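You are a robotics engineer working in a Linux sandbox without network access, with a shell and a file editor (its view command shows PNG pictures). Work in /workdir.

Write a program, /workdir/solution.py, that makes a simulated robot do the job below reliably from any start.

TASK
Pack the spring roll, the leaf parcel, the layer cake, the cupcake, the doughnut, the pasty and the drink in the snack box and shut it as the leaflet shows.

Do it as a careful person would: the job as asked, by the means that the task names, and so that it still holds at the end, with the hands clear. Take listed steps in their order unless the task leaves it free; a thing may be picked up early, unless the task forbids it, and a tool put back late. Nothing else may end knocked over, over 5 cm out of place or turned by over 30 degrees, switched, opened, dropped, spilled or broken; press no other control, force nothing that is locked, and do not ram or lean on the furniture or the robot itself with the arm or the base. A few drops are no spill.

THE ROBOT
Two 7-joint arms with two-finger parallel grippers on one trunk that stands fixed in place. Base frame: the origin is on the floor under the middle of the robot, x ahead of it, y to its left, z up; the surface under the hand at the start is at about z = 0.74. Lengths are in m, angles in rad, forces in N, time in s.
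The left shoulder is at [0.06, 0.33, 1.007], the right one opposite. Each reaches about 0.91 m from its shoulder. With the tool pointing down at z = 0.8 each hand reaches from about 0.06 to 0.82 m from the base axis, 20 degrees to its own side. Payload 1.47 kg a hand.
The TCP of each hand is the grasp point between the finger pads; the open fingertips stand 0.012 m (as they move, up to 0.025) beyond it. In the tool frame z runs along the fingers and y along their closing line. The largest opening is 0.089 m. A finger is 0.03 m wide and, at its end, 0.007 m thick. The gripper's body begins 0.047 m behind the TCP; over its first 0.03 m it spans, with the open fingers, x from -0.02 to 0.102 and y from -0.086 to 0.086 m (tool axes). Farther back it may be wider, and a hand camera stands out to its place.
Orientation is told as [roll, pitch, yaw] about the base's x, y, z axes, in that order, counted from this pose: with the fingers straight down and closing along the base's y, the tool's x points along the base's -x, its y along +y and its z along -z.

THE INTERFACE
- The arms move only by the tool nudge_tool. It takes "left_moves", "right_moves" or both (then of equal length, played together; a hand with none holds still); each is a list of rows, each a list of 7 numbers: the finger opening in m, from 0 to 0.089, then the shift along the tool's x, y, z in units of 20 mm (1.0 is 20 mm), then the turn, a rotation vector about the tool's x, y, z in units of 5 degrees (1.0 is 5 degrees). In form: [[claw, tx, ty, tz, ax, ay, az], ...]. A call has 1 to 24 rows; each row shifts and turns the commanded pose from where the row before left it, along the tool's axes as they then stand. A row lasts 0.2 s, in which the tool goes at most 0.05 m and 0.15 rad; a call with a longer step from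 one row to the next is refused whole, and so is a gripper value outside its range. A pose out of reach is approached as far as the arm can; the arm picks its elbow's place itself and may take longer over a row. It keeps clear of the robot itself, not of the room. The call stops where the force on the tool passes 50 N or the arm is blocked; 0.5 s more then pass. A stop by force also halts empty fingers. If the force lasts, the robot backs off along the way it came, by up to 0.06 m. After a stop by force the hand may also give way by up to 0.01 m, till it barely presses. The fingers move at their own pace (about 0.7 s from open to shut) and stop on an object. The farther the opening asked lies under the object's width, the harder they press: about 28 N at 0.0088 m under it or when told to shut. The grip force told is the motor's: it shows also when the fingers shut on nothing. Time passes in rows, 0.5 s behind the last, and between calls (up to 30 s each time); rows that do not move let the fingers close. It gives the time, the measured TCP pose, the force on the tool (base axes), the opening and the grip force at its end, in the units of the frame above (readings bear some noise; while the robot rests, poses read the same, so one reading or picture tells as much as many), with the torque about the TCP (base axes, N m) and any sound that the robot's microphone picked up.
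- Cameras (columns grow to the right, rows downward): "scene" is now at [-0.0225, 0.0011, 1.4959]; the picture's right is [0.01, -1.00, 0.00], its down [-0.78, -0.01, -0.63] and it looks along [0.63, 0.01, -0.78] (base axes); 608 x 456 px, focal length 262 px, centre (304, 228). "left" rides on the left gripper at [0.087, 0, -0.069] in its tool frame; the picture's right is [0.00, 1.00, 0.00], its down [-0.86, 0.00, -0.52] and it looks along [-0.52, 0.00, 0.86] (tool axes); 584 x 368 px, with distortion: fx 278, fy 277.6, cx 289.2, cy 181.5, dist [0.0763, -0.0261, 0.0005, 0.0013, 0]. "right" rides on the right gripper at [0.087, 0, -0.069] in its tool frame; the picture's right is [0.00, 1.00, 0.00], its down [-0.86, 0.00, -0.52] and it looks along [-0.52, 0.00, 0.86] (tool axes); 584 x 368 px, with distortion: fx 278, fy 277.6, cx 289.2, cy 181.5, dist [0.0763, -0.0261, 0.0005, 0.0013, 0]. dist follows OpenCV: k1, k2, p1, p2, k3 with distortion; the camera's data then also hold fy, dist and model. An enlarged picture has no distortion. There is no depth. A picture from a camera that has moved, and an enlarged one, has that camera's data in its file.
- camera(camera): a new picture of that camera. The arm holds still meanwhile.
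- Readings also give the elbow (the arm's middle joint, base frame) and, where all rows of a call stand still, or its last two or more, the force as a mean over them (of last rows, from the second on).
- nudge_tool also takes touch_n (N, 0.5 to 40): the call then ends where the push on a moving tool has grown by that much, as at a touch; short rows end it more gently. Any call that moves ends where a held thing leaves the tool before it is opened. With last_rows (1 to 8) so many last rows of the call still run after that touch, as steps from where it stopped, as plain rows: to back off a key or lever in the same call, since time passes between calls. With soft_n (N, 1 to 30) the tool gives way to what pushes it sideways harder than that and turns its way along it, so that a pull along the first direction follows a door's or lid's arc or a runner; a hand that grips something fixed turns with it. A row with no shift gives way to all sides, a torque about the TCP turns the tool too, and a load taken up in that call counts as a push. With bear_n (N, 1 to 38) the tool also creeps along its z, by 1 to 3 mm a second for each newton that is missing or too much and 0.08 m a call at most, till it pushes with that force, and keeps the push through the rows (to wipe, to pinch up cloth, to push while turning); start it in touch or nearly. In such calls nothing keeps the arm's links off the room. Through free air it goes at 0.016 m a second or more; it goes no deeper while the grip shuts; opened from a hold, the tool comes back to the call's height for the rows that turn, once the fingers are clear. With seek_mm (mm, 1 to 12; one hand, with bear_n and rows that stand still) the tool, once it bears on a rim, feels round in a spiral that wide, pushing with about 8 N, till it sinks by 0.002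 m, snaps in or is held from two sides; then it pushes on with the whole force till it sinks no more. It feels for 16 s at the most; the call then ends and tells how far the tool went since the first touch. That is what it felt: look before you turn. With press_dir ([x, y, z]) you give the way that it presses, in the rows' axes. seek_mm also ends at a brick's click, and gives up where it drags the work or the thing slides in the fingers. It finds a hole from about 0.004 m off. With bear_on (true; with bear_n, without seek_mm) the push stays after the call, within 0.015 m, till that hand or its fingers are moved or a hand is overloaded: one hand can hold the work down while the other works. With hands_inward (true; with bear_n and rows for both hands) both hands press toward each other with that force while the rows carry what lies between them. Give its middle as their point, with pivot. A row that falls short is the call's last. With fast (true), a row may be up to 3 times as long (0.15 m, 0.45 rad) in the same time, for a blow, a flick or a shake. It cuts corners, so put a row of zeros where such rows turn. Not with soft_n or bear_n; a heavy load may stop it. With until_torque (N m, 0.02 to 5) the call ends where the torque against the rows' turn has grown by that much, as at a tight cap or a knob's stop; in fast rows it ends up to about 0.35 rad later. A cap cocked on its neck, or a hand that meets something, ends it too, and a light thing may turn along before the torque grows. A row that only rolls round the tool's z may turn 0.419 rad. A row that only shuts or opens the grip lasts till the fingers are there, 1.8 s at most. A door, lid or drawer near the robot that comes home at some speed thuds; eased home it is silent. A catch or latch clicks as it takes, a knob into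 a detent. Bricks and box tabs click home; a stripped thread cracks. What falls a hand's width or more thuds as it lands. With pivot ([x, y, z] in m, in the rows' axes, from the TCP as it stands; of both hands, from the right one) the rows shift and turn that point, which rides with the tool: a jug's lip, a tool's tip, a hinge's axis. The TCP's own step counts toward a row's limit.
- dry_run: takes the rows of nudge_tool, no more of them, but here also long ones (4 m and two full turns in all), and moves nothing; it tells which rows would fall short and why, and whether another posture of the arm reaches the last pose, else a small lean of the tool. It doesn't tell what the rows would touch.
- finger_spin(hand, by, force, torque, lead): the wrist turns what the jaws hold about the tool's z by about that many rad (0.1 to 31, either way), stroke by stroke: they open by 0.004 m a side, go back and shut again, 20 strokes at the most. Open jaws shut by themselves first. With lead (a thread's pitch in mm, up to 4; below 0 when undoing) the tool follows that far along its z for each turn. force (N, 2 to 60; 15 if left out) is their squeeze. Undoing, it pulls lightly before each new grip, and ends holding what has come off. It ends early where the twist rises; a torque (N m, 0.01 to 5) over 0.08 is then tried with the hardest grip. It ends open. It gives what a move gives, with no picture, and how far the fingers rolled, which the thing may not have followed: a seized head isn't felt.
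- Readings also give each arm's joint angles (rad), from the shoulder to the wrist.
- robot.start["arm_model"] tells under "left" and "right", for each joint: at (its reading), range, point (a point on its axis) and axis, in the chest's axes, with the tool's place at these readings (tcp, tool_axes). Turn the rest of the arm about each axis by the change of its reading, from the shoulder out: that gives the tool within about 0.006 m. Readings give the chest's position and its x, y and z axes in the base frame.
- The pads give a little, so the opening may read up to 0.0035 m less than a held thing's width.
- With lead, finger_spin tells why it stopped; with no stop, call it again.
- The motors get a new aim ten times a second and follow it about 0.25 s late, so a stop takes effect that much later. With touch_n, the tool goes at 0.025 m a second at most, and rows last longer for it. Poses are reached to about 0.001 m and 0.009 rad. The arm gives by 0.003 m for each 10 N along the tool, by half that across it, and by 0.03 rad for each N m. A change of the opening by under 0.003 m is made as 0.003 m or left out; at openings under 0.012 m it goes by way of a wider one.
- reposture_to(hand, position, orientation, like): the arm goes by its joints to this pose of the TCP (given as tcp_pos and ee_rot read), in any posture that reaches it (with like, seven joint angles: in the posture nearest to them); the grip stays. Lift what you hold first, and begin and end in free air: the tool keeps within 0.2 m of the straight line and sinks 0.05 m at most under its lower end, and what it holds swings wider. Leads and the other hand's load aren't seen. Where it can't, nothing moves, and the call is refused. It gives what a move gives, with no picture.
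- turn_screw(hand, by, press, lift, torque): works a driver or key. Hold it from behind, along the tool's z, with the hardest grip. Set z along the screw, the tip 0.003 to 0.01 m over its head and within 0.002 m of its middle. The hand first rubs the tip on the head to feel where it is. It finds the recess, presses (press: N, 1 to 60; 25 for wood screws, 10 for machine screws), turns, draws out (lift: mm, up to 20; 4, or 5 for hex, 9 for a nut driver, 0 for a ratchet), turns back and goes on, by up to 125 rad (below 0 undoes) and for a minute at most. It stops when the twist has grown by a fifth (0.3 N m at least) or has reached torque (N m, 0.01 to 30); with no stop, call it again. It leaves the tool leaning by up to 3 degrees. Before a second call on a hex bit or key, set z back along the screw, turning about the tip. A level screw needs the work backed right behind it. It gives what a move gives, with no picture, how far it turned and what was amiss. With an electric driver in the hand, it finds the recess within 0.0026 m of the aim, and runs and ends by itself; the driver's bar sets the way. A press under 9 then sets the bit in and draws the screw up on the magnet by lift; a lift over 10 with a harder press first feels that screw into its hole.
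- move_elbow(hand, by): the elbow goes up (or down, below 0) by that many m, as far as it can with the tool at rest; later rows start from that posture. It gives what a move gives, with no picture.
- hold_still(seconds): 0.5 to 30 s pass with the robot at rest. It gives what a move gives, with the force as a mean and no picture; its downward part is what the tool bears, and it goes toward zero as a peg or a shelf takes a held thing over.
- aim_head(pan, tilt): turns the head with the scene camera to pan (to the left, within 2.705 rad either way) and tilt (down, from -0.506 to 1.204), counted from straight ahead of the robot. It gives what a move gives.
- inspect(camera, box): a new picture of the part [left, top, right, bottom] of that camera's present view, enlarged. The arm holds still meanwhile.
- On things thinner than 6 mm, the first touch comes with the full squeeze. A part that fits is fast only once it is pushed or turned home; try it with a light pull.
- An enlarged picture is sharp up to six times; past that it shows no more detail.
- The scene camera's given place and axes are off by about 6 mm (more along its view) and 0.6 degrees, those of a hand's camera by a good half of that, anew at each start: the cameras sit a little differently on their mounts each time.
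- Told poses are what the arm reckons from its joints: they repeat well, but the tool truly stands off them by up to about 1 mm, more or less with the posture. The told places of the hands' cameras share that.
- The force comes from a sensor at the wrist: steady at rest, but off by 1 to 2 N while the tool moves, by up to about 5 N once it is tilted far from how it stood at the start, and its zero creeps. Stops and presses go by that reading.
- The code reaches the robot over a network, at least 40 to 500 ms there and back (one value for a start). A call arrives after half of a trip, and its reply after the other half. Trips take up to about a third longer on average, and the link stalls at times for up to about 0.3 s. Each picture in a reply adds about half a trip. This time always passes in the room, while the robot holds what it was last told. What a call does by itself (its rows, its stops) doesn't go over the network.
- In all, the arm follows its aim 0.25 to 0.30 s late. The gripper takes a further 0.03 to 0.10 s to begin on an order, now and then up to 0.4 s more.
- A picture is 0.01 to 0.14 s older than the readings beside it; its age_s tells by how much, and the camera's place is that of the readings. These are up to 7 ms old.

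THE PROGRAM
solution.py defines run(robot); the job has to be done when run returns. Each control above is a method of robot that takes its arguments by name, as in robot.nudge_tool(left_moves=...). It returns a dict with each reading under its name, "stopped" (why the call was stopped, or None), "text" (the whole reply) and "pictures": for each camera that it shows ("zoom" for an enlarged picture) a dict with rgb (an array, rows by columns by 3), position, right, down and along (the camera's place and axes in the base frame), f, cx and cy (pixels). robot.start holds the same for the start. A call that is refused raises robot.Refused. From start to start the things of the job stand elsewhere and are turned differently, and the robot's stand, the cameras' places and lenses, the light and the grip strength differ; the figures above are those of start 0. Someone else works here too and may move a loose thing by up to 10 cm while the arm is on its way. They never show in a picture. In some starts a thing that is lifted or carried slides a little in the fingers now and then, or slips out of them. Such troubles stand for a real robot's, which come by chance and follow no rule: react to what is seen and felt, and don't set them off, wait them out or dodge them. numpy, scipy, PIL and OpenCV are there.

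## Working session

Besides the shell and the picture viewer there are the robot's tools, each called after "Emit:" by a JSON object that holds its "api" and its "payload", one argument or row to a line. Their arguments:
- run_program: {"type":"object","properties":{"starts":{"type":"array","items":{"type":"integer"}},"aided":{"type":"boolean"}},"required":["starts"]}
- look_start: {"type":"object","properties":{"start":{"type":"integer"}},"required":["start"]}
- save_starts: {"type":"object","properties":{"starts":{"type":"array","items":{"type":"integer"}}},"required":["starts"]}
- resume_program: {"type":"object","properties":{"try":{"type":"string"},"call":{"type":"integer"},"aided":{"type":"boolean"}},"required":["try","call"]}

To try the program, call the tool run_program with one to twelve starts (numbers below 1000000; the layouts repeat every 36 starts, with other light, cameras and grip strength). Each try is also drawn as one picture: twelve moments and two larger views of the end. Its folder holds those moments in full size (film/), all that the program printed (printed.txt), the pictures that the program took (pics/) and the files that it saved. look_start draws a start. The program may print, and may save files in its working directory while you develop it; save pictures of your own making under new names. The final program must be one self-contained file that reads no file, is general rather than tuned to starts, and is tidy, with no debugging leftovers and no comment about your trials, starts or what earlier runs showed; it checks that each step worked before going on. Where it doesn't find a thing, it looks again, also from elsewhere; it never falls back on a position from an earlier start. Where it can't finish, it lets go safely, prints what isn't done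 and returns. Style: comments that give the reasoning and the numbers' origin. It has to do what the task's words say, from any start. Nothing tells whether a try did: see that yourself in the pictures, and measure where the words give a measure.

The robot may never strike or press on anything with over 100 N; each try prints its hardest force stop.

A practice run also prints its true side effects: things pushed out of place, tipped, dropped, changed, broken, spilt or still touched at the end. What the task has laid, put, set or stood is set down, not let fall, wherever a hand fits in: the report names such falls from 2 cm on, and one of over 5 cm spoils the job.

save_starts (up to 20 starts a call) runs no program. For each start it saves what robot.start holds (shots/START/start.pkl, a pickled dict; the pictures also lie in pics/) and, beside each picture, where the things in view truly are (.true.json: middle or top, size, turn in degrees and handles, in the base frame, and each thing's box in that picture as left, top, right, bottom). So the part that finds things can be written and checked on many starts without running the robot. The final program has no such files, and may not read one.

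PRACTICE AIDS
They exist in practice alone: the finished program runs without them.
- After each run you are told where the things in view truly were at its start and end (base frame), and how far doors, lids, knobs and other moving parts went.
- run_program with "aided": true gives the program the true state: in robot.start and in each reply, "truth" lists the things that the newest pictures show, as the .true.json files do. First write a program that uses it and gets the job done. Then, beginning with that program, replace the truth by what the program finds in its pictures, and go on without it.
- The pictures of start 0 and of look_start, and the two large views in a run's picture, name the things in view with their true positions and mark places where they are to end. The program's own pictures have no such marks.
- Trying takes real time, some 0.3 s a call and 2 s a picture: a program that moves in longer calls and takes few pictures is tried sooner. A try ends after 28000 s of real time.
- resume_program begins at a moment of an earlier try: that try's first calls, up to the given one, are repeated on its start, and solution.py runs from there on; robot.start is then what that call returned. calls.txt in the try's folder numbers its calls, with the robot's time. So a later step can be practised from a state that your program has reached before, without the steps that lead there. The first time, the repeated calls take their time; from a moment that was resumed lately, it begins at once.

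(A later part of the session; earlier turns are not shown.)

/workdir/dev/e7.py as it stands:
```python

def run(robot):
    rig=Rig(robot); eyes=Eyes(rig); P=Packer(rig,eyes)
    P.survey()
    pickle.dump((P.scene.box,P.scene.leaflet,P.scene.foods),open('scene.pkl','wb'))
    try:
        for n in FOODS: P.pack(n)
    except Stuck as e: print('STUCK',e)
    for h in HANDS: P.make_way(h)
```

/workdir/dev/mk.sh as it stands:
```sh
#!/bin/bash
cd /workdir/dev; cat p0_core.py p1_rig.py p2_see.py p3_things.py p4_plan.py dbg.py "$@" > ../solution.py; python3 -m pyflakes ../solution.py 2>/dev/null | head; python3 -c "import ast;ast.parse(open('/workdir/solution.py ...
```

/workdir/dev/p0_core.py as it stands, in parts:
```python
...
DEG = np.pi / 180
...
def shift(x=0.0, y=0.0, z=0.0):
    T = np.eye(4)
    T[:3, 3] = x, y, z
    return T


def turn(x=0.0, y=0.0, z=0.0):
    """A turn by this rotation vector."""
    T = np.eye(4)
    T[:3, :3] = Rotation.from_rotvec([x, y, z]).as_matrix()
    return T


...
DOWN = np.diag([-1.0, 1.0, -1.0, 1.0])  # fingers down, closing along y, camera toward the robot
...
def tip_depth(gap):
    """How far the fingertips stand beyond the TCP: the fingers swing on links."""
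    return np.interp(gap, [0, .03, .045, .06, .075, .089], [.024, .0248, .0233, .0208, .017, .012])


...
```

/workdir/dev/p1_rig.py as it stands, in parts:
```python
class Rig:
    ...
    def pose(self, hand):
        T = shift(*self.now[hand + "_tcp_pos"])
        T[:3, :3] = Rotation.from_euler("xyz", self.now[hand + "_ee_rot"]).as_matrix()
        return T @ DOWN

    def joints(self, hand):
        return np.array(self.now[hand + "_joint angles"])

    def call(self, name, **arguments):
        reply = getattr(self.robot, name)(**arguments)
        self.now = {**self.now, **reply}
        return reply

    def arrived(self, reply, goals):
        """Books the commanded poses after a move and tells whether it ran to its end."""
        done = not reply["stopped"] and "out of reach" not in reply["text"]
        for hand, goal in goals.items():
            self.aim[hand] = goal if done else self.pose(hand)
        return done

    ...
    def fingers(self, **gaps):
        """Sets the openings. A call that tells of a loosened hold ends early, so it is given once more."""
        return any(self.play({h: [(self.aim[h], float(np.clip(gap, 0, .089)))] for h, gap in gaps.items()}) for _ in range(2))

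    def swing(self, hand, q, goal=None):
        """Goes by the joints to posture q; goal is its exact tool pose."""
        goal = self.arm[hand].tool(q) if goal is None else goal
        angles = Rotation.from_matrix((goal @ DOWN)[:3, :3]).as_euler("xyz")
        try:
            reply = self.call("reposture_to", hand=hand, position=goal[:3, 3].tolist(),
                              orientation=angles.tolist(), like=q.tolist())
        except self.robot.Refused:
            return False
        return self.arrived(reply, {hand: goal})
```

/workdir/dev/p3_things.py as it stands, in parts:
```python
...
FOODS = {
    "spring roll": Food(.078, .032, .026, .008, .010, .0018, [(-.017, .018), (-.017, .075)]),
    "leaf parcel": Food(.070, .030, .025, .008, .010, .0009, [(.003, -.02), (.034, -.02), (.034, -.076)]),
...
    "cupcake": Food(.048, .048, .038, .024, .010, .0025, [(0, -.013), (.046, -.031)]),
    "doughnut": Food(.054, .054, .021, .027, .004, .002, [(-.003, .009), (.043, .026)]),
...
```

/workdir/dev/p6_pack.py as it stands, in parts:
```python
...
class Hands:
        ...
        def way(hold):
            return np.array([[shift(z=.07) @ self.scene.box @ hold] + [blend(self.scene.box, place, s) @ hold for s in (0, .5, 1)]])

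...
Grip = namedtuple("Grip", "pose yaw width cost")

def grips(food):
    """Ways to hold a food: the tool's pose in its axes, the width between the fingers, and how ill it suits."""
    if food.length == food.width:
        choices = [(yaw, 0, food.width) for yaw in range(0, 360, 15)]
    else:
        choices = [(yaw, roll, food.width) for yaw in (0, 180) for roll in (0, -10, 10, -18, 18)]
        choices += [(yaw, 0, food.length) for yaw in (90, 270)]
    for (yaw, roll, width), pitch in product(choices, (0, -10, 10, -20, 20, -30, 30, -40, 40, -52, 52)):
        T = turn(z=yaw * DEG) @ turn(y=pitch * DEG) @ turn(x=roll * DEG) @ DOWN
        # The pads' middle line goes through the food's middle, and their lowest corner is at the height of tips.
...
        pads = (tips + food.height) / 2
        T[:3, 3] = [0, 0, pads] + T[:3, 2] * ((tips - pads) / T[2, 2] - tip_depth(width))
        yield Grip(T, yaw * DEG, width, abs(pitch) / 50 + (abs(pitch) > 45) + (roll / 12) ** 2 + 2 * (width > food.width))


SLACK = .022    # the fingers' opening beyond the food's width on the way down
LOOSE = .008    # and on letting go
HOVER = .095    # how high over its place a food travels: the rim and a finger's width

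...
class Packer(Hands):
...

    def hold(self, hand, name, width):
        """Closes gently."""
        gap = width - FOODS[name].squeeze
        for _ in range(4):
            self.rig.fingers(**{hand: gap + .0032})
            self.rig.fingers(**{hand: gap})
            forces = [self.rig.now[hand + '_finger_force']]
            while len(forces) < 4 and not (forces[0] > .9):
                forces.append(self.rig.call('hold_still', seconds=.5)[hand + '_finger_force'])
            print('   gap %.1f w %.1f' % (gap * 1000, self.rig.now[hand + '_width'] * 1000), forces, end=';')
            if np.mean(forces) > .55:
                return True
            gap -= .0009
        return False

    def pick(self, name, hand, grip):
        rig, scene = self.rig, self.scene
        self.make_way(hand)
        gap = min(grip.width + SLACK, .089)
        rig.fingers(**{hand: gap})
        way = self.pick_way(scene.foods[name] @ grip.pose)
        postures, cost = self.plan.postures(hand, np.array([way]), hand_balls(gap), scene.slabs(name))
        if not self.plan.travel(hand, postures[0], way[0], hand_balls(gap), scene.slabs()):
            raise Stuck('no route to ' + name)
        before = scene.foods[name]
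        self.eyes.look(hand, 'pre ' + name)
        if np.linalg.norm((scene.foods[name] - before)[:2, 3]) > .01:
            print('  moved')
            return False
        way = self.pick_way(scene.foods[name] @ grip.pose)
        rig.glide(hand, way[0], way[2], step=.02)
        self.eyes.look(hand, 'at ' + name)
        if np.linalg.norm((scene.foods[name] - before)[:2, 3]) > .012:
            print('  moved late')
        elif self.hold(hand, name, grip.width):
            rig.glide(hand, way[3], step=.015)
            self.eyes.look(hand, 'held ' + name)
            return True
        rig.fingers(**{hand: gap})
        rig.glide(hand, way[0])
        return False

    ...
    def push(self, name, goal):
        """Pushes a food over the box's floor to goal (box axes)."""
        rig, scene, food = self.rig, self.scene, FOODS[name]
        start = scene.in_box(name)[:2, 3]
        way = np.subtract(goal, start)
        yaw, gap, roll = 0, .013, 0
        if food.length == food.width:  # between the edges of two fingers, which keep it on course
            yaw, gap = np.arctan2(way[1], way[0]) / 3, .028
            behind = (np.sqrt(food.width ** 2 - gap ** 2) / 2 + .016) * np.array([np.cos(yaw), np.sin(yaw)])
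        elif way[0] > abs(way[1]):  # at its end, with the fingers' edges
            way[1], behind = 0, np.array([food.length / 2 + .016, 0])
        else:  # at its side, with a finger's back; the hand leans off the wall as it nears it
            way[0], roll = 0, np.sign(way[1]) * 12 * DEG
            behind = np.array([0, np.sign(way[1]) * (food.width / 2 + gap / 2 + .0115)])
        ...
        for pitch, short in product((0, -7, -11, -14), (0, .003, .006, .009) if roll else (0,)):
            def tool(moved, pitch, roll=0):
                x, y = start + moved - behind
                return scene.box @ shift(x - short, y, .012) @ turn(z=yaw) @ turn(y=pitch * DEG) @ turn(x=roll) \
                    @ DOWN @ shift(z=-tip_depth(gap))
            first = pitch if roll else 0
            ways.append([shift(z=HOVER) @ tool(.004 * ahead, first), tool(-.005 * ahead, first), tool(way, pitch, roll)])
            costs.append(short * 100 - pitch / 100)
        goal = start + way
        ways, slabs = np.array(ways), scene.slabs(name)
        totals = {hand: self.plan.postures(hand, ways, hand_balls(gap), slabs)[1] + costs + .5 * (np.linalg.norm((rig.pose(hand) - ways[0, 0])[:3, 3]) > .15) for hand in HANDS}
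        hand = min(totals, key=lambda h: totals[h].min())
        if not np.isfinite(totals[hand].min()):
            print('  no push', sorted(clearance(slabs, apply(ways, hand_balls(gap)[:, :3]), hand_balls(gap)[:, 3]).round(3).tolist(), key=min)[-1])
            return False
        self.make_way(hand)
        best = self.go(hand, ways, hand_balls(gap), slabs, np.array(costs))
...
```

```bash
cd /workdir/dev; python3 - <<'E'
s=open('p3_things.py').read()
s=s.replace("[(.003, -.02), (.034, -.02), (.034, -.076)]","[(.01, -.02), (.01, -.076), (.034, -.076)]")
s=s.replace(".008, .010, .0018",".008, .010, .0035").replace(".024, .010, .0025",".024, .009, .005").replace(".027, .004, .002",".027, .003, .0045")
open('p3_things.py','w').write(s)

s=open('p1_rig.py').read()
old=s[s.index("    def swing(self"):]
new='''    def swing(self, hand, q, goal=None, halvings=2):
        """Goes by the joints to posture q; goal is its exact tool pose. A long way that is refused is halved."""
        goal = self.arm[hand].tool(q) if goal is None else goal
        angles = Rotation.from_matrix((goal @ DOWN)[:3, :3]).as_euler("xyz")
        try:
            reply = self.call("reposture_to", hand=hand, position=goal[:3, 3].tolist(),
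                              orientation=angles.tolist(), like=q.tolist())
        except self.robot.Refused:
            return halvings > 0 and self.swing(hand, (self.joints(hand) + q) / 2, None, halvings - 1) \\
                and self.swing(hand, q, goal, halvings - 1)
        return self.arrived(reply, {hand: goal})
'''
s=s.replace(old,new); open('p1_rig.py','w').write(s)

s=open('p6_pack.py').read()
old=s[s.index("def grips(food):"):s.index("SLACK =")]
new='''def grips(food):
    """Ways to hold a food: the tool's pose in its axes, the width between the fingers, and how ill it suits."""
    if food.length == food.width:
        choices = [(yaw, 0, 0, food.width) for yaw in range(0, 360, 15)]
    else:  # across it, in its middle or a little short of that, or with a sideways lean; else by its ends
        choices = [(yaw, roll, short, food.width) for yaw in (0, 180)
                   for roll, short in ((0, 0), (0, .009), (-10, 0), (10, 0), (-18, 0), (18, 0))]
        choices += [(yaw, 0, 0, food.length) for yaw in (90, 270)]
    for (yaw, roll, short, width), pitch in product(choices, (0, -10, 10, -20, 20, -30, 30, -40, 40, -52, 52)):
        T = turn(z=yaw * DEG) @ shift(-short) @ turn(y=pitch * DEG) @ turn(x=roll * DEG) @ DOWN
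        # The pads' middle line goes through the food's middle, and their lowest corner is at the height of tips.
        tips = (.003 if roll else food.tips) + .016 * abs(np.sin(pitch * DEG)) + (width / 2 + .012) * abs(T[2, 1])
        pads = (tips + food.height) / 2
        T[:3, 3] += [0, 0, pads] + T[:3, 2] * ((tips - pads) / T[2, 2] - tip_depth(width))
        yield Grip(T, yaw * DEG, width,
                   abs(pitch) / 50 + (abs(pitch) > 45) + (roll / 12) ** 2 + 10 * short + 2 * (width > food.width))


'''
s=s.replace(old,new)
old=s[s.index("        yaw, gap, roll = 0, .013, 0"):s.index("        goal = start + way")]
new='''        yaw, gap = 0, .013
        if food.length == food.width:  # between the edges of two fingers, which keep it on course
            yaw, gap = np.arctan2(way[1], way[0]) / 3, .028
            behind = (np.sqrt(food.width ** 2 - gap ** 2) / 2 + .016) * np.array([np.cos(yaw), np.sin(yaw)])
        elif way[0] > abs(way[1]):  # at its end, with the fingers' edges
            way[1], behind = 0, np.array([food.length / 2 + .016, 0])
        else:  # at its side, with a finger's back
            way[0], behind = 0, np.array([0, np.sign(way[1]) * (food.width / 2 + gap / 2 + .0115)])
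        ahead = behind / np.linalg.norm(behind)

        def tool(moved, pitch):
            x, y = start + moved - behind
            roll = np.interp(y, [-.076, -.043, -.025, .025, .043, .076], [-22, -12, 0, 0, 12, 22])  # off the side walls
            return scene.box @ shift(x, y, .012) @ turn(z=yaw) @ turn(y=pitch * DEG) @ turn(x=roll * DEG) \\
                @ DOWN @ shift(z=-tip_depth(gap))

        pitches = [(0, 0), (0, -7), (-7, -7), (0, -12), (-12, -12)]  # at the start and at the end, off the lid
        ways = [[shift(z=HOVER) @ tool(.004 * ahead, first), tool(-.005 * ahead, first), tool(way, last)] for first, last in pitches]
        costs = -np.sum(pitches, axis=1) / 100
'''
s=s.replace(old,new)
old=s[s.index("    def hold(self"):s.index("    def pick(self")]
new='''    def hold(self, hand, name, width):
        """Closes gently."""
        gap = width - FOODS[name].squeeze
        for _ in range(4):
            for opening in np.arange(gap, width + .0032, .0032)[::-1]:
                self.rig.fingers(**{hand: opening})
            forces = [self.rig.now[hand + '_finger_force']]
            while len(forces) < 4 and not (forces[0] > .9):
                forces.append(self.rig.call('hold_still', seconds=.5)[hand + '_finger_force'])
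            print('   gap %.1f w %.1f' % (gap * 1000, self.rig.now[hand + '_width'] * 1000), forces, end=';')
            if np.mean(forces) > .55:
                return True
            gap -= .0009
        return False

'''
s=s.replace(old,new)
open('p6_pack.py','w').write(s)
E
python3 fake.py "[13,28]" 0 1 | cut -c1-140 | grep -v "^{" | grep -i "push\|stuck\|ok\|room\|pasty"; ./mk.sh p5_eyes_aided.py p6_pack.py e7.py
```

```text
   pushed(0) to [-0.017  0.075] [-0.017  0.075] 0 tilt None box [0. 0.] 0.0 t 38
   pushed(2) to [ 0.01  -0.076] [ 0.01  -0.076] -180 tilt None box [0. 0.] 0.0 t 69
  no push [0.039, 0.001, 0.007]
   pushed(1) to [-0.034 -0.076] [-0.034 -0.076] 0 tilt None box [0. 0.] 0.0 t 110
   pushed(1) to [ 0.046 -0.031] [ 0.046 -0.031] 120 tilt None box [0. 0.] 0.0 t 169
   pushed(1) to [0.043 0.026] [0.043 0.026] -15 tilt None box [0. 0.] 0.0 t 214
pasty left 0.9 0.0 True
13 ok t 272 calls 135 cpu 7 room 0 staged 1 nopush 1 !! 0
spring roll room [-0.12  0.04] []
   pushed(0) to [-0.017  0.075] [-0.017  0.075] 0 tilt None box [-0.12  0.04] 0.0 t 86
   pushed(2) to [ 0.01  -0.076] [ 0.01  -0.076] 0 tilt None box [-0.12  0.04] 0.0 t 129
  no push [0.039, 0.001, 0.007]
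   pushed(2) to [-0.034 -0.076] [-0.034 -0.076] 0 tilt None box [-0.12  0.04] 0.0 t 172
   pushed(1) to [ 0.046 -0.031] [ 0.046 -0.031] -15 tilt None box [-0.12  0.04] 0.0 t 213
   pushed(1) to [0.043 0.026] [0.043 0.026] 45 tilt None box [-0.12  0.04] 0.0 t 281
pasty room [-0.2   0.12] []
pasty right 2.6 0.4 False
   gap 30.6 w 30.6 [2.0];pasty right 1.3 0.3 True
28 ok t 406 calls 198 cpu 27 room 2 staged 4 nopush 1 !! 0
```

```bash
cd /workdir/dev; wc -l *.py; cat p0_core.py p1_rig.py
```

```text
   36 dbg.py
   25 e1.py
   40 e2.py
   33 e3.py
   12 e4.py
   37 e5.py
   20 e6.py
    9 e7.py
   19 e8.py
   11 e9.py
   54 fake.py
   26 geo.py
   32 kin0.py
   81 lay.py
   62 lib0.py
  101 lib1.py
  158 p0_core.py
   80 p1_rig.py
   93 p2_see.py
   65 p3_things.py
  156 p4_plan.py
   42 p5_eyes_aided.py
  323 p6_pack.py
   19 p6a_grasps.py
   15 t1.py
   15 t2.py
   10 t3.py
    9 t4.py
   27 t5.py
   33 t6.py
   13 t7.py
   19 util.py
   20 v1.py
   14 v2.py
 1709 total
from collections import namedtuple
from copy import copy
from itertools import islice, product

import cv2
import numpy as np
from scipy.spatial.transform import Rotation

DEG = np.pi / 180
HANDS = ("left", "right")
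SIDE = {"left": 1, "right": -1}
TABLE = 0.74


# ---------------------------------------------------------------- poses (4 x 4 matrices, stackable)

def shift(x=0.0, y=0.0, z=0.0):
    T = np.eye(4)
    T[:3, 3] = x, y, z
    return T


def turn(x=0.0, y=0.0, z=0.0):
    """A turn by this rotation vector."""
    T = np.eye(4)
    T[:3, :3] = Rotation.from_rotvec([x, y, z]).as_matrix()
    return T


def inverse(T):
    return np.linalg.inv(T)


def apply(T, points):
    return np.asarray(points) @ np.swapaxes(T[..., :3, :3], -1, -2) + T[..., None, :3, 3]


def rotvec(T):
    return Rotation.from_matrix(T[..., :3, :3]).as_rotvec()


def blend(A, B, s):
    """The pose at share s of the straight way from A to B."""
    T = A @ turn(*s * rotvec(inverse(A) @ B))
    T[:3, 3] = A[:3, 3] + s * (B[:3, 3] - A[:3, 3])
    return T


def heading(T):
    return np.arctan2(T[1, 0], T[0, 0])


def wrap(angle, period=2 * np.pi):
    return (angle + period / 2) % period - period / 2


DOWN = np.diag([-1.0, 1.0, -1.0, 1.0])  # fingers down, closing along y, camera toward the robot
CAMERA = shift(.087, 0, -.0693) @ turn(y=-np.arcsin(.5165)) @ turn(z=90 * DEG)  # in tool axes, as the task gives it


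# ---------------------------------------------------------------- the robot's shape and joints

def tip_depth(gap):
    """How far the fingertips stand beyond the TCP: the fingers swing on links."""
    return np.interp(gap, [0, .03, .045, .06, .075, .089], [.024, .0248, .0233, .0208, .017, .012])


def hand_balls(gap):
    """Balls (x, y, z, radius; tool axes) that fill the gripper at this opening."""
    h, t = gap / 2, tip_depth(gap)
    a = np.interp(gap, [0, .03, .045, .06, .075, .089], [.85, .585, .45, .305, .155, 0])  # the links' swing
    knuckle = .035 + .053 * np.cos(a) - .021 * np.sin(a), -.091 + .053 * np.sin(a) + .021 * np.cos(a)
    quarter = [(x, h + .0035, t - d, .0035) for x in (.004, .0125) for d in (.0035, .012)]
    quarter += [(.0125, h + .0035, t - .024, .0035), (.005, h + .007, t - .016, .007), (.009, h + .009, t - .032, .007),
                (.009, h + .011, t - .046, .007), (.008, h + .026, t - .061, .007), (.006, *knuckle, .008),
                (.006, (h + .026 + knuckle[0]) / 2, (t - .061 + knuckle[1]) / 2, .007),
                (.009, .031, -.068, .022), (.009, .031, -.115, .024)]
    balls = [(i * x, j * y, z, r) for x, y, z, r in quarter for i in (1, -1) for j in (1, -1)]
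    balls += [(0, 0, -.077, .031), (.094, 0, -.084, .02), (.062, 0, -.11, .016), (-.04, 0, -.103, .025),
              (0, 0, -.16, .045), (0, 0, -.21, .047)]
    return np.array(balls)


class Arm:
    """One arm's joints as robot.start tells them. All methods take stacks of postures."""

    def __init__(self, model, chest, side):
        self.side = side
        self.at = np.array(model["at"])
        self.low, self.high = np.array(model["range"]).T
        self.point = np.array(model["point"]) + chest
        self.axis = np.array(model["axis"]) / np.linalg.norm(model["axis"], axis=1)[:, None]
        self.tool0 = shift(*(np.array(model["tcp"]) + chest))
        self.tool0[:3, :3] = Rotation.from_matrix(np.transpose(model["tool_axes"])).as_matrix()
        self.twist = np.zeros((7, 4, 4))
        for S, p, a in zip(self.twist, self.point, self.axis):
            S[:3, :3], S[:3, 3] = np.cross(np.eye(3), a), np.cross(p, a)
        # Balls (link, centre, radius) along the upper arm, round the elbow and along the forearm.
        P, A = self.point, self.axis
        along = A[4] * np.sign(A[4] @ (P[4] - P[3]))
        self.balls = [(2, P[1] + s * (P[2] - P[1]), .06) for s in (.5, .8)]
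        self.balls += [(3, P[3] + s * A[3], .055) for s in (-.065, 0, .065)]
        self.balls += [(4, P[4] - s * along, .05) for s in (0, .06, .12, .18, .24, .3)]
        self.balls += [(4, P[4] - s * along + b * A[5], .045) for s in (0, .07) for b in (-.05, .05)]
        self.balls += [(5, P[6] - .1 * self.tool0[:3, 2], .052)]

    def links(self, q):
        angle = (q - self.at)[..., None, None]
        T = np.eye(4) + np.sin(angle) * self.twist + (1 - np.cos(angle)) * (self.twist @ self.twist)
        for i in range(1, 7):
            T[..., i, :, :] = T[..., i - 1, :, :] @ T[..., i, :, :]
        return T

    def tool(self, q):
        return self.links(q)[..., 6, :, :] @ self.tool0

    def follow(self, q, goal, steps=4, free=np.ones(7)):
        """Least joint motion from q to the tool pose goal, as the robot's own rows move.
        Gives the postures and whether each is on its goal and well inside the joints' ranges."""
        q = np.array(np.broadcast_to(q, goal.shape[:-2] + (7,)))
        for step in range(steps + 1):
            L = self.links(q)
            T = L[..., 6, :, :] @ self.tool0
            error = np.concatenate([goal[..., :3, 3] - T[..., :3, 3],
                                    rotvec(goal[..., :3, :3] @ np.swapaxes(T[..., :3, :3], -1, -2))], -1)
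            if step == steps:
                break
            A = np.einsum("...kij,kj->...ki", L[..., :3, :3], self.axis)
            P = np.einsum("...kij,kj->...ki", L[..., :3, :3], self.point) + L[..., :3, 3]
            J = np.concatenate([np.cross(A, T[..., None, :3, 3] - P), A], -1) * free[:, None]
            dq = (J @ np.linalg.solve(np.swapaxes(J, -1, -2) @ J + 1e-5 * np.eye(6), error[..., None]))[..., 0]
            q += dq / np.maximum(1, np.abs(dq).max(-1, keepdims=True) / .5)
        return q, np.abs(error).max(-1) < 1e-3

    def sound(self, q):
        """Inside the joints' ranges, and the elbow bent enough that the tool can still go any way."""
        return (np.minimum(q - self.low, self.high - q).min(-1) > .06) & (q[..., 3] > .72)

    def solve(self, goal, swivel):
        """Elbow-up postures for a stack of tool poses, with the third joint (the elbow's swivel) as given."""
        wrist = goal[:, :3, 3] - .247 * goal[:, :3, 2] - self.point[0]
        q = np.tile([0, .2, 0, 1.9, 0, 1.1, 0], (len(goal), 1))
        q[:, 0], q[:, 2] = np.arctan2(wrist[:, 1], wrist[:, 0]) * self.axis[0, 2], swivel
        free = np.array([1, 1, 0, 1, 1, 1, 1.])
        for _ in range(2):  # the last joint only rolls the tool: set it first, so that the wrist needn't flip
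            rest = inverse(self.tool(q)) @ goal
            q[:, 6] += np.arctan2(rest[:, 1, 0] - rest[:, 0, 1], rest[:, 0, 0] + rest[:, 1, 1]) \
                * np.sign(self.axis[6] @ self.tool0[:3, 2])
            q, there = self.follow(q, goal, 6, free)
        q[:, [4, 6]] = wrap(q[:, [4, 6]])
        return q, there & self.sound(q)

    def shape(self, q, hand):
        """Centres and radii of the arm's balls and of hand (balls in tool axes)."""
        L = self.links(q)
        arm = [apply(L[..., link, :, :], [centre]) for link, centre, _ in self.balls]
        centres = np.concatenate(arm + [apply(L[..., 6, :, :] @ self.tool0, hand[:, :3])], -2)
        return centres, np.r_[[b[2] for b in self.balls], hand[:, 3]]


class Rig:
    """The robot's calls, in terms of poses."""

    def __init__(self, robot):
        self.robot, self.now = robot, robot.start
        chest = np.array(robot.start["chest position"])
        self.arm = {h: Arm(robot.start["arm_model"][h], chest, SIDE[h]) for h in HANDS}
        self.aim = {h: self.pose(h) for h in HANDS}  # rows count from the commanded pose
        self.gap = {h: min(self.now[h + "_width"], .089) for h in HANDS}

    def pose(self, hand):
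        T = shift(*self.now[hand + "_tcp_pos"])
        T[:3, :3] = Rotation.from_euler("xyz", self.now[hand + "_ee_rot"]).as_matrix()
        return T @ DOWN

    def joints(self, hand):
        return np.array(self.now[hand + "_joint angles"])

    def call(self, name, **arguments):
        reply = getattr(self.robot, name)(**arguments)
        self.now = {**self.now, **reply}
        return reply

    def arrived(self, reply, goals):
        """Books the commanded poses after a move and tells whether it ran to its end."""
        done = not reply["stopped"] and "out of reach" not in reply["text"]
        for hand, goal in goals.items():
            self.aim[hand] = goal if done else self.pose(hand)
        return done

    def play(self, ways, **options):
        """ways: for each hand a list of (pose, opening), one a row."""
        for first in range(0, max(map(len, ways.values())), 24):
            moves, goals = {}, {}
            for hand, way in ways.items():
                rows, goals[hand] = [], self.aim[hand]
                for T, gap in way[first:first + 24]:
                    step = inverse(goals[hand]) @ T
                    rows.append([float(v) for v in (gap, *step[:3, 3] / .02, *rotvec(step) / (5 * DEG))])
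                    goals[hand], self.gap[hand] = T, gap
                moves[hand + "_moves"] = rows
            if not self.arrived(self.call("nudge_tool", **moves, **options), goals):
                return False
        return True

    def line(self, start, goal, gap, step=.025):
        """Rows of a straight move; step is the way a row (0.2 s)."""
        count = max(np.linalg.norm(goal[:3, 3] - start[:3, 3]) / step,
                    np.linalg.norm(rotvec(inverse(start) @ goal)) / .12, 1)
        return [(blend(start, goal, s), gap) for s in np.linspace(0, 1, int(np.ceil(count)) + 1)[1:]]

    def glide(self, hand, *goals, step=.025, **options):
        """Straight moves from goal to goal. A light hold flickers, and the call then ends as if the thing were
        lost: the move goes on from there, and the next picture tells whether it is."""
        for _ in range(4):
            legs = [self.line(start, goal, self.gap[hand], step) for start, goal in zip((self.aim[hand],) + goals, goals)]
            done = self.play({hand: sum(legs, [])}, **options)
            if done or "left the tool" not in self.now["text"]:
                break
            off = [min(np.linalg.norm((T - self.aim[hand])[:3, 3]) for T, _ in leg) for leg in legs]
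            goals = goals[np.argmin(off):]
        return done

    def fingers(self, **gaps):
        """Sets the openings. A call that tells of a loosened hold ends early, so it is given once more."""
        return any(self.play({h: [(self.aim[h], float(np.clip(gap, 0, .089)))] for h, gap in gaps.items()}) for _ in range(2))

    def swing(self, hand, q, goal=None, halvings=2):
        """Goes by the joints to posture q; goal is its exact tool pose. A long way that is refused is halved."""
        goal = self.arm[hand].tool(q) if goal is None else goal
        angles = Rotation.from_matrix((goal @ DOWN)[:3, :3]).as_euler("xyz")
        try:
            reply = self.call("reposture_to", hand=hand, position=goal[:3, 3].tolist(),
                              orientation=angles.tolist(), like=q.tolist())
        except self.robot.Refused:
            return halvings > 0 and self.swing(hand, (self.joints(hand) + q) / 2, None, halvings - 1) \
                and self.swing(hand, q, goal, halvings - 1)
        return self.arrived(reply, {hand: goal})
```

```bash
cd /workdir/dev; cat p2_see.py p3_things.py p4_plan.py
```

```text
# ---------------------------------------------------------------- pictures

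class View:
    """A picture with its lens bend taken out, and the pose of its camera (x right, y down, z along)."""

    def __init__(self, picture, mount=np.eye(4)):
        self.rgb = np.ascontiguousarray(picture["rgb"])
        f = picture["f"]
        self.K = np.array([[f, 0, picture["cx"] - .5], [0, picture.get("fy", f), picture["cy"] - .5], [0, 0, 1]])
        if picture.get("dist") is not None:
            self.rgb = cv2.undistort(self.rgb, self.K, np.array(picture["dist"]))
        self.told = shift(*picture["position"])
        self.told[:3, :3] = np.transpose([picture["right"], picture["down"], picture["along"]])
        self.pose = self.told @ mount
        self.slopes = {}

    def project(self, points):
        """Columns and rows of these points; those behind the camera land far outside."""
        X = (points - self.pose[:3, 3]) @ self.pose[:3, :3]
        return (X @ self.K.T)[..., :2] / np.maximum(X[..., 2:], 1e-3)

    def on_level(self, pixel, z):
        ray = self.pose[:3, :3] @ np.linalg.solve(self.K, [*pixel, 1])
        return self.pose[:3, 3] + ray * (z - self.pose[2, 3]) / min(ray[2], -1e-3)

    def edge_strength(self, pixels, normals, blur):
        """0 to 1: how sharply the brightness changes across the given lines, blur pixels round them."""
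        if blur not in self.slopes:
            grey = cv2.GaussianBlur(np.log(self.rgb.mean(2, dtype=np.float32) + 12), (0, 0), .8)
            gx, gy = np.gradient(grey)[::-1]
            size = gx * gx + gy * gy + .02 ** 2  # 2 % a pixel is about the grain: weaker slopes fade out
            tensor = np.dstack([gx * gx - gy * gy, 2 * gx * gy]) / size[..., None]  # by the doubled angle
            self.slopes[blur] = cv2.GaussianBlur(tensor * np.minimum(size, .15 ** 2)[..., None] ** .25 / .15 ** .5, (0, 0), blur)
        T = cv2.remap(self.slopes[blur], pixels.astype(np.float32), None, cv2.INTER_LINEAR)
        nx, ny = normals[..., 0], normals[..., 1]
        return (T[..., 0] * (nx * nx - ny * ny) + T[..., 1] * 2 * nx * ny) / (nx * nx + ny * ny + 1e-12)


def outline(*lines, spacing=.008):
    """Short pieces (N, 2, 3) along these chains of corners."""
    pieces = []
    for line in map(np.array, lines):
        for a, b in zip(line, line[1:]):
            points = np.linspace(a, b, max(2, round(np.linalg.norm(b - a) / spacing) + 1))
            pieces += list(zip(points, points[1:]))
    return np.array(pieces)


def edge_score(views, pieces, poses, size):
    """Mean edge strength along the pieces for each of the poses; size (m) is how far off an edge still counts."""
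    total = 0
    points = apply(poses, pieces.reshape(-1, 3))
    for view in views:
        ends = view.project(points).reshape(len(poses), -1, 2, 2)
        scale = view.K[0, 0] / np.linalg.norm(points[len(poses) // 2].mean(0) - view.pose[:3, 3])
        blur = max(.7, 2 ** round(np.log2(size * scale)))
        along = ends[:, :, 1] - ends[:, :, 0]
        total = total + view.edge_strength(ends.mean(2), along[..., ::-1] * [1, -1], blur).mean(1)
    return total / len(views)


def nudged(pose, steps):
    """The pose moved by each (shift, rotation vector) of steps, in its own axes."""
    T = np.tile(np.eye(4), (len(steps), 1, 1))
    T[:, :3, :3], T[:, :3, 3] = Rotation.from_rotvec(steps[:, 3:]).as_matrix(), steps[:, :3]
    return pose @ T


def fit_edges(views, pieces, pose, reach, step, finest=.0004):
    """The pose at which the pieces lie best on the pictures' edges, within reach (three shifts, three turns)
    of the given one: a grid search, then finer ones round its best places. Gives the pose and its score."""
    unit = np.r_[np.ones(3), np.ones(3) / np.abs(pieces[..., :2]).max()]
    free = np.array(reach) > 0

    def grid(counts, size):
        return np.stack(np.meshgrid(*[np.arange(-n, n + 1) for n in counts]), -1).reshape(-1, 6) * size * unit

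    poses = nudged(pose, grid(np.round(reach / unit / step), step))
    scores = np.concatenate([edge_score(views, pieces[::2], part, step / 2)
                             for part in np.array_split(poses, len(poses) // 2000 + 1)])
    results = []
    for _ in range(4):
        best, size = poses[scores.argmax()], step
        scores[np.linalg.norm(poses[:, :3, 3] - best[:3, 3], axis=1) < 1.5 * step] = -1
        while size > finest:
            size /= 2
            near = nudged(best, grid(2 * free, size))
            score = edge_score(views, pieces, near, size / 2)
            best = near[score.argmax()]
        results.append((best, score.max()))
    return max(results, key=lambda r: r[1])


# ---------------------------------------------------------------- the box and the leaflet
# Box axes: origin on the table under the floor's middle, x toward the lid's hinge, y to the left.
# The sizes are those of the card, taken from close pictures.

RIM = .071      # the walls' height
BACK = .074     # from the middle to the front wall and to the back wall, which carries the hinge
LID = .145      # from the hinge to the tuck flap's crease
FLAP = .065
CREASE = .0975  # from the middle to a wing's crease; the side walls stand from 0.101 to 0.106
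WING = [(.0085, 0), (.023, .0035), (.037, .015), (.049, .034), (.0625, .061), (.062, .118), (0, .14)]  # out, along lid


def lid_frame(box, lid):
    """On the hinge, z along the lid; lid is 0 upright and 90 degrees shut."""
    return box @ shift(BACK, 0, RIM) @ turn(y=-lid)


def wing_frame(box, lid, fold, side):
    return lid_frame(box, lid) @ shift(y=side * CREASE) @ turn(z=side * fold)


def flap_frame(box, lid, fold):
    return lid_frame(box, lid) @ shift(z=LID) @ turn(y=-fold)


def both_sides(*lines):
    return [np.array(line) * [1, side, 1] for line in lines for side in (1, -1)]


TRAY_EDGES = outline(*both_sides(
    [(-BACK, .014, RIM), (-BACK, .105, RIM), (-BACK, .105, 0), (-BACK, 0, 0)],
    [(-BACK, .106, RIM), (BACK, .106, RIM)], [(-BACK, .101, RIM), (BACK, .101, RIM)],
    [(-.05, .1, .002), (.073, .1, .002), (.073, 0, .002)], [(.073, .1, .002), (.073, .1, RIM)]))
OPEN_EDGES = np.concatenate([TRAY_EDGES, outline(*both_sides(
    [(BACK, CREASE + s, RIM + t) for s, t in WING],
    [(BACK, y, RIM + LID + z) for y, z in ((.093, 0), (.093, .044), (.087, .059), (.072, FLAP), (0, FLAP))]))])

LEAFLET = turn(y=30 * DEG)  # the board, 0.42 by 0.305, leans back; origin in the middle of its foot
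LEAFLET_EDGES = outline(*[apply(LEAFLET, [(0, y, z) for y, z in line]) for line in (
    [(-.21, .004), (.21, .004), (.21, .304), (-.21, .304), (-.21, .004)],
    [(-.085, .016), (-.184, .016), (-.184, .085), (-.085, .085), (-.085, .016)],
    *([(-.201, z), (.201, z)] for z in (.1005, .187)), *([(y, .013), (y, .274)] for y in (-.067, .067)),
    *([(y + .052, .066), (y + .017, .092), (y - .052, .067), (y - .052, .042), (y - .018, .017), (y + .052, .044),
       (y + .052, .066)] for y in (0, .135)))], spacing=.012)


# ---------------------------------------------------------------- the food
# Sizes are from close pictures. tips: how high the fingertips stay while they hold it. squeeze: how far under
# its width the fingers are sent; that gives 1 to 3 N (the first, third, fourth and fifth give 0.6 N a mm).
# spots: in box axes, where it is set down, then where it is pushed to. The gripper only fits over the
# middle of the box, so the first five are pushed out to the sides and the back; the last two fill the middle.

Food = namedtuple("Food", "length width height corner tips squeeze spots")
FOODS = {
    "spring roll": Food(.078, .032, .026, .008, .010, .0035, [(-.017, .018), (-.017, .075)]),
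    "leaf parcel": Food(.070, .030, .025, .008, .010, .0009, [(.01, -.02), (.01, -.076), (.034, -.076)]),
    "layer cake": Food(.056, .030, .024, .002, .009, .0015, [(-.034, -.02), (-.034, -.076)]),
    "cupcake": Food(.048, .048, .038, .024, .009, .005, [(0, -.013), (.046, -.031)]),
    "doughnut": Food(.054, .054, .021, .027, .003, .0045, [(-.003, .009), (.043, .026)]),
    "pasty": Food(.072, .032, .021, .016, .006, .0014, [(-.026, .019)]),
    "drink": Food(.055, .055, .040, .0275, .027, .003, [(-.027, -.029)]),
}
FLOOR = .002  # the top of the box's floor


# ---------------------------------------------------------------- keeping clear

class Stuck(Exception):
    """The job can't go on; the message says why."""


def slab(pose, low, high, corner=0.0):
    """A block between two corners in the axes of pose; its upright edges may be rounded."""
    return pose @ shift(*np.add(low, high) / 2), np.subtract(high, low) / 2, corner


def clearance(slabs, centres, radii):
    """The least distance between the balls (the last axis of centres) and the slabs."""
    least = np.inf
    for pose, half, corner in slabs:
        out = np.abs((centres - pose[:3, 3]) @ pose[:3, :3]) - half
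        flat = np.hypot(np.maximum(out[..., 0] + corner, 0), np.maximum(out[..., 1] + corner, 0)) - corner
        least = np.minimum(least, (np.hypot(np.maximum(flat, 0), np.maximum(out[..., 2], 0)) - radii).min(-1))
    return least


def food_balls(food, pose):
    """Balls that fill a food lying at pose."""
    r, end = max(food.width, food.height) / 2, (food.length - food.width) / 2
    return np.c_[apply(pose, [(x, 0, food.height / 2) for x in (-end, 0, end)]), [r] * 3]


class Scene:
    """Where things were last seen."""

    def __init__(self, box):
        self.bench = self.box = box
        self.leaflet = None
        self.foods = {}

    def room(self):
        """The table, the wall at its right end and the other job's things on its left, each with a margin."""
        slabs = [slab(shift(z=TABLE), (-2, -2, -1), (2, 2, -.004)),
                 slab(self.bench, (-2, -1, -1), (2, -.55, 2)),
                 slab(self.bench, (-.4, .4, 0), (.5, 1.5, .09)), slab(self.bench, (.18, .46, 0), (.5, 1.5, .38))]
        if self.leaflet is None:  # until it has been measured, keep off the whole corner that it stands in
            return slabs + [slab(self.bench, (.11, -.6, 0), (.5, -.03, .29))]
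        return slabs + [slab(self.leaflet @ LEAFLET, (-.008, -.218, 0), (.02, .218, .313))]

    def tray(self):
        return [slab(self.box, (x - .001, -.106, 0), (x + .001, .106, RIM)) for x in (-BACK, BACK)] \
            + [slab(self.box, (-BACK, y - .003, 0), (BACK, y + .003, RIM)) for y in (-.103, .103)]

    def lid(self, lid=0.0, wings=0.0, flap=0.0):
        return [slab(lid_frame(self.box, lid), (-.002, -.1, 0), (.002, .1, LID)),
                slab(flap_frame(self.box, lid, flap), (-.002, -.093, 0), (.002, .093, FLAP))] \
            + [slab(wing_frame(self.box, lid, wings, side) @ shift(y=side * .031), (-.002, -.031, .01), (.002, .031, .14))
               for side in (1, -1)]

    def food_slabs(self, without=None):
        foods = [(FOODS[name], pose) for name, pose in self.foods.items() if name != without]
        return [slab(pose, (-f.length / 2, -f.width / 2, 0), (f.length / 2, f.width / 2, f.height), f.corner)
                for f, pose in foods]

    def slabs(self, without=None):
        return self.room() + self.tray() + self.lid() + self.food_slabs(without)

    def in_box(self, name):
        """The food's pose in box axes if it lies in the box, else None."""
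        pose = inverse(self.box) @ self.foods[name]
        return pose if abs(pose[0, 3]) < BACK and abs(pose[1, 3]) < .1 else None

    def with_box(self, box):
        """The scene as it would be with the box, and what is in it, at another place."""
        other = copy(self)
        other.box = box
        other.foods = {name: pose if self.in_box(name) is None else box @ self.in_box(name)
                       for name, pose in self.foods.items()}
        return other


class Planner:
    """Finds postures and ways between them that touch nothing."""

    def __init__(self, rig):
        self.rig = rig

    def postures(self, hand, ways, balls, slabs):
        """ways: (N, K) tool poses, each row to be passed on straight lines; balls: the hand and its load.
        Gives for each way the best first posture and its cost, which is infinite where there is none."""
        arm = self.rig.arm[hand]
        best, costs = np.zeros((len(ways), 7)), np.full(len(ways), np.inf)
        spare = clearance(slabs, apply(ways, balls[:, :3]), balls[:, 3]).min(1)
        free = np.flatnonzero(spare > .002)
        for swivel in (-.7, -.35, 0, .35, .7) if len(free) else ():
            first, good = arm.solve(ways[free, 0], swivel)
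            q, strain = first, np.zeros(len(free))
            for k in range(ways.shape[1]):
                last, (q, there) = q, arm.follow(q, ways[free, k])
                centres, radii = arm.shape(q, balls[:0])
                good &= there & arm.sound(q) & (clearance(slabs, centres, radii) > .015)
                # Fast joints mean a singular wrist; an elbow that swings inward nears the head and the other arm.
                strain = np.maximum(strain, np.abs(q - last).max(-1) + 5 * np.maximum(.24 - arm.side * centres[:, 3, 1], 0))
            cost = np.where(good, strain + .3 * abs(swivel) + .01 / spare[free], np.inf)
            better = cost < costs[free]
            best[free[better]], costs[free[better]] = first[better], cost[better]
        return best, costs

    def spare(self, hand, q, balls, slabs):
        """The clearance of postures q from the slabs and from the other arm."""
        other = HANDS[hand == "left"]
        centres, radii = self.rig.arm[hand].shape(q, balls)
        theirs, sizes = self.rig.arm[other].shape(self.rig.joints(other), hand_balls(self.rig.gap[other]))
        apart = np.linalg.norm(centres[..., None, radii > .0075, :] - theirs[sizes > .0075, None], axis=-1) \
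            - radii[radii > .0075] - sizes[sizes > .0075, None]
        return np.minimum(clearance(slabs, centres, radii), apart.min((-1, -2)) - .02)

    def routes(self, hand, q, balls, slabs):
        """Lists of postures that lead to q with the joints moving evenly, the shortest first."""
        arm, start = self.rig.arm[hand], self.rig.joints(hand)
        need = min(.025, self.spare(hand, np.array([start, q]), balls, slabs).min() - .003)

        def clear(a, b):
            way = np.linspace(a, b, 3 + int(np.abs(b - a).max() / .06))
            return self.spare(hand, way, balls, slabs).min() > need

        if clear(start, q):
            yield [q]
        # Stops on the way: postures between the two, with the tool drawn up, back or aside; the nearest first.
        offsets = sorted(product((0, -.07, -.16, -.3), (0, -.07, .07, -.16, .16), (0, .06, .13, .22)), key=np.linalg.norm)[1:]
        between = np.tile(np.linspace(start, q, 3), (len(offsets), 1))
        poses = arm.tool(between)
        poses[:, :3, 3] += np.repeat(offsets, 3, axis=0)
        stops, there = arm.follow(between, poses, 8)
        stops = stops[there & arm.sound(stops)]
        firsts, lasts = [], []
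        for stop in stops[self.spare(hand, stops, balls, slabs) > .035] if len(stops) else ():
            first, last = clear(start, stop), clear(stop, q)
            if first and last:
                yield [stop, q]
            elif first:
                yield from ([stop, other, q] for other in lasts[-6:] if clear(stop, other))
                firsts.append(stop)
            elif last:
                yield from ([other, stop, q] for other in firsts[-6:] if clear(other, stop))
                lasts.append(stop)

    def travel(self, hand, q, goal, balls, slabs):
        """Takes the hand to posture q (tool pose goal); the robot may refuse a way, then the next is tried."""
        for _ in range(3):
            before = self.rig.joints(hand)
            for route in islice(self.routes(hand, q, balls, slabs), 12):
                if all(self.rig.swing(hand, stop) for stop in route[:-1]) and self.rig.swing(hand, q, goal):
                    return True
                if np.abs(self.rig.joints(hand) - before).max() > .01:
                    break
            else:
                return False
        return False
```

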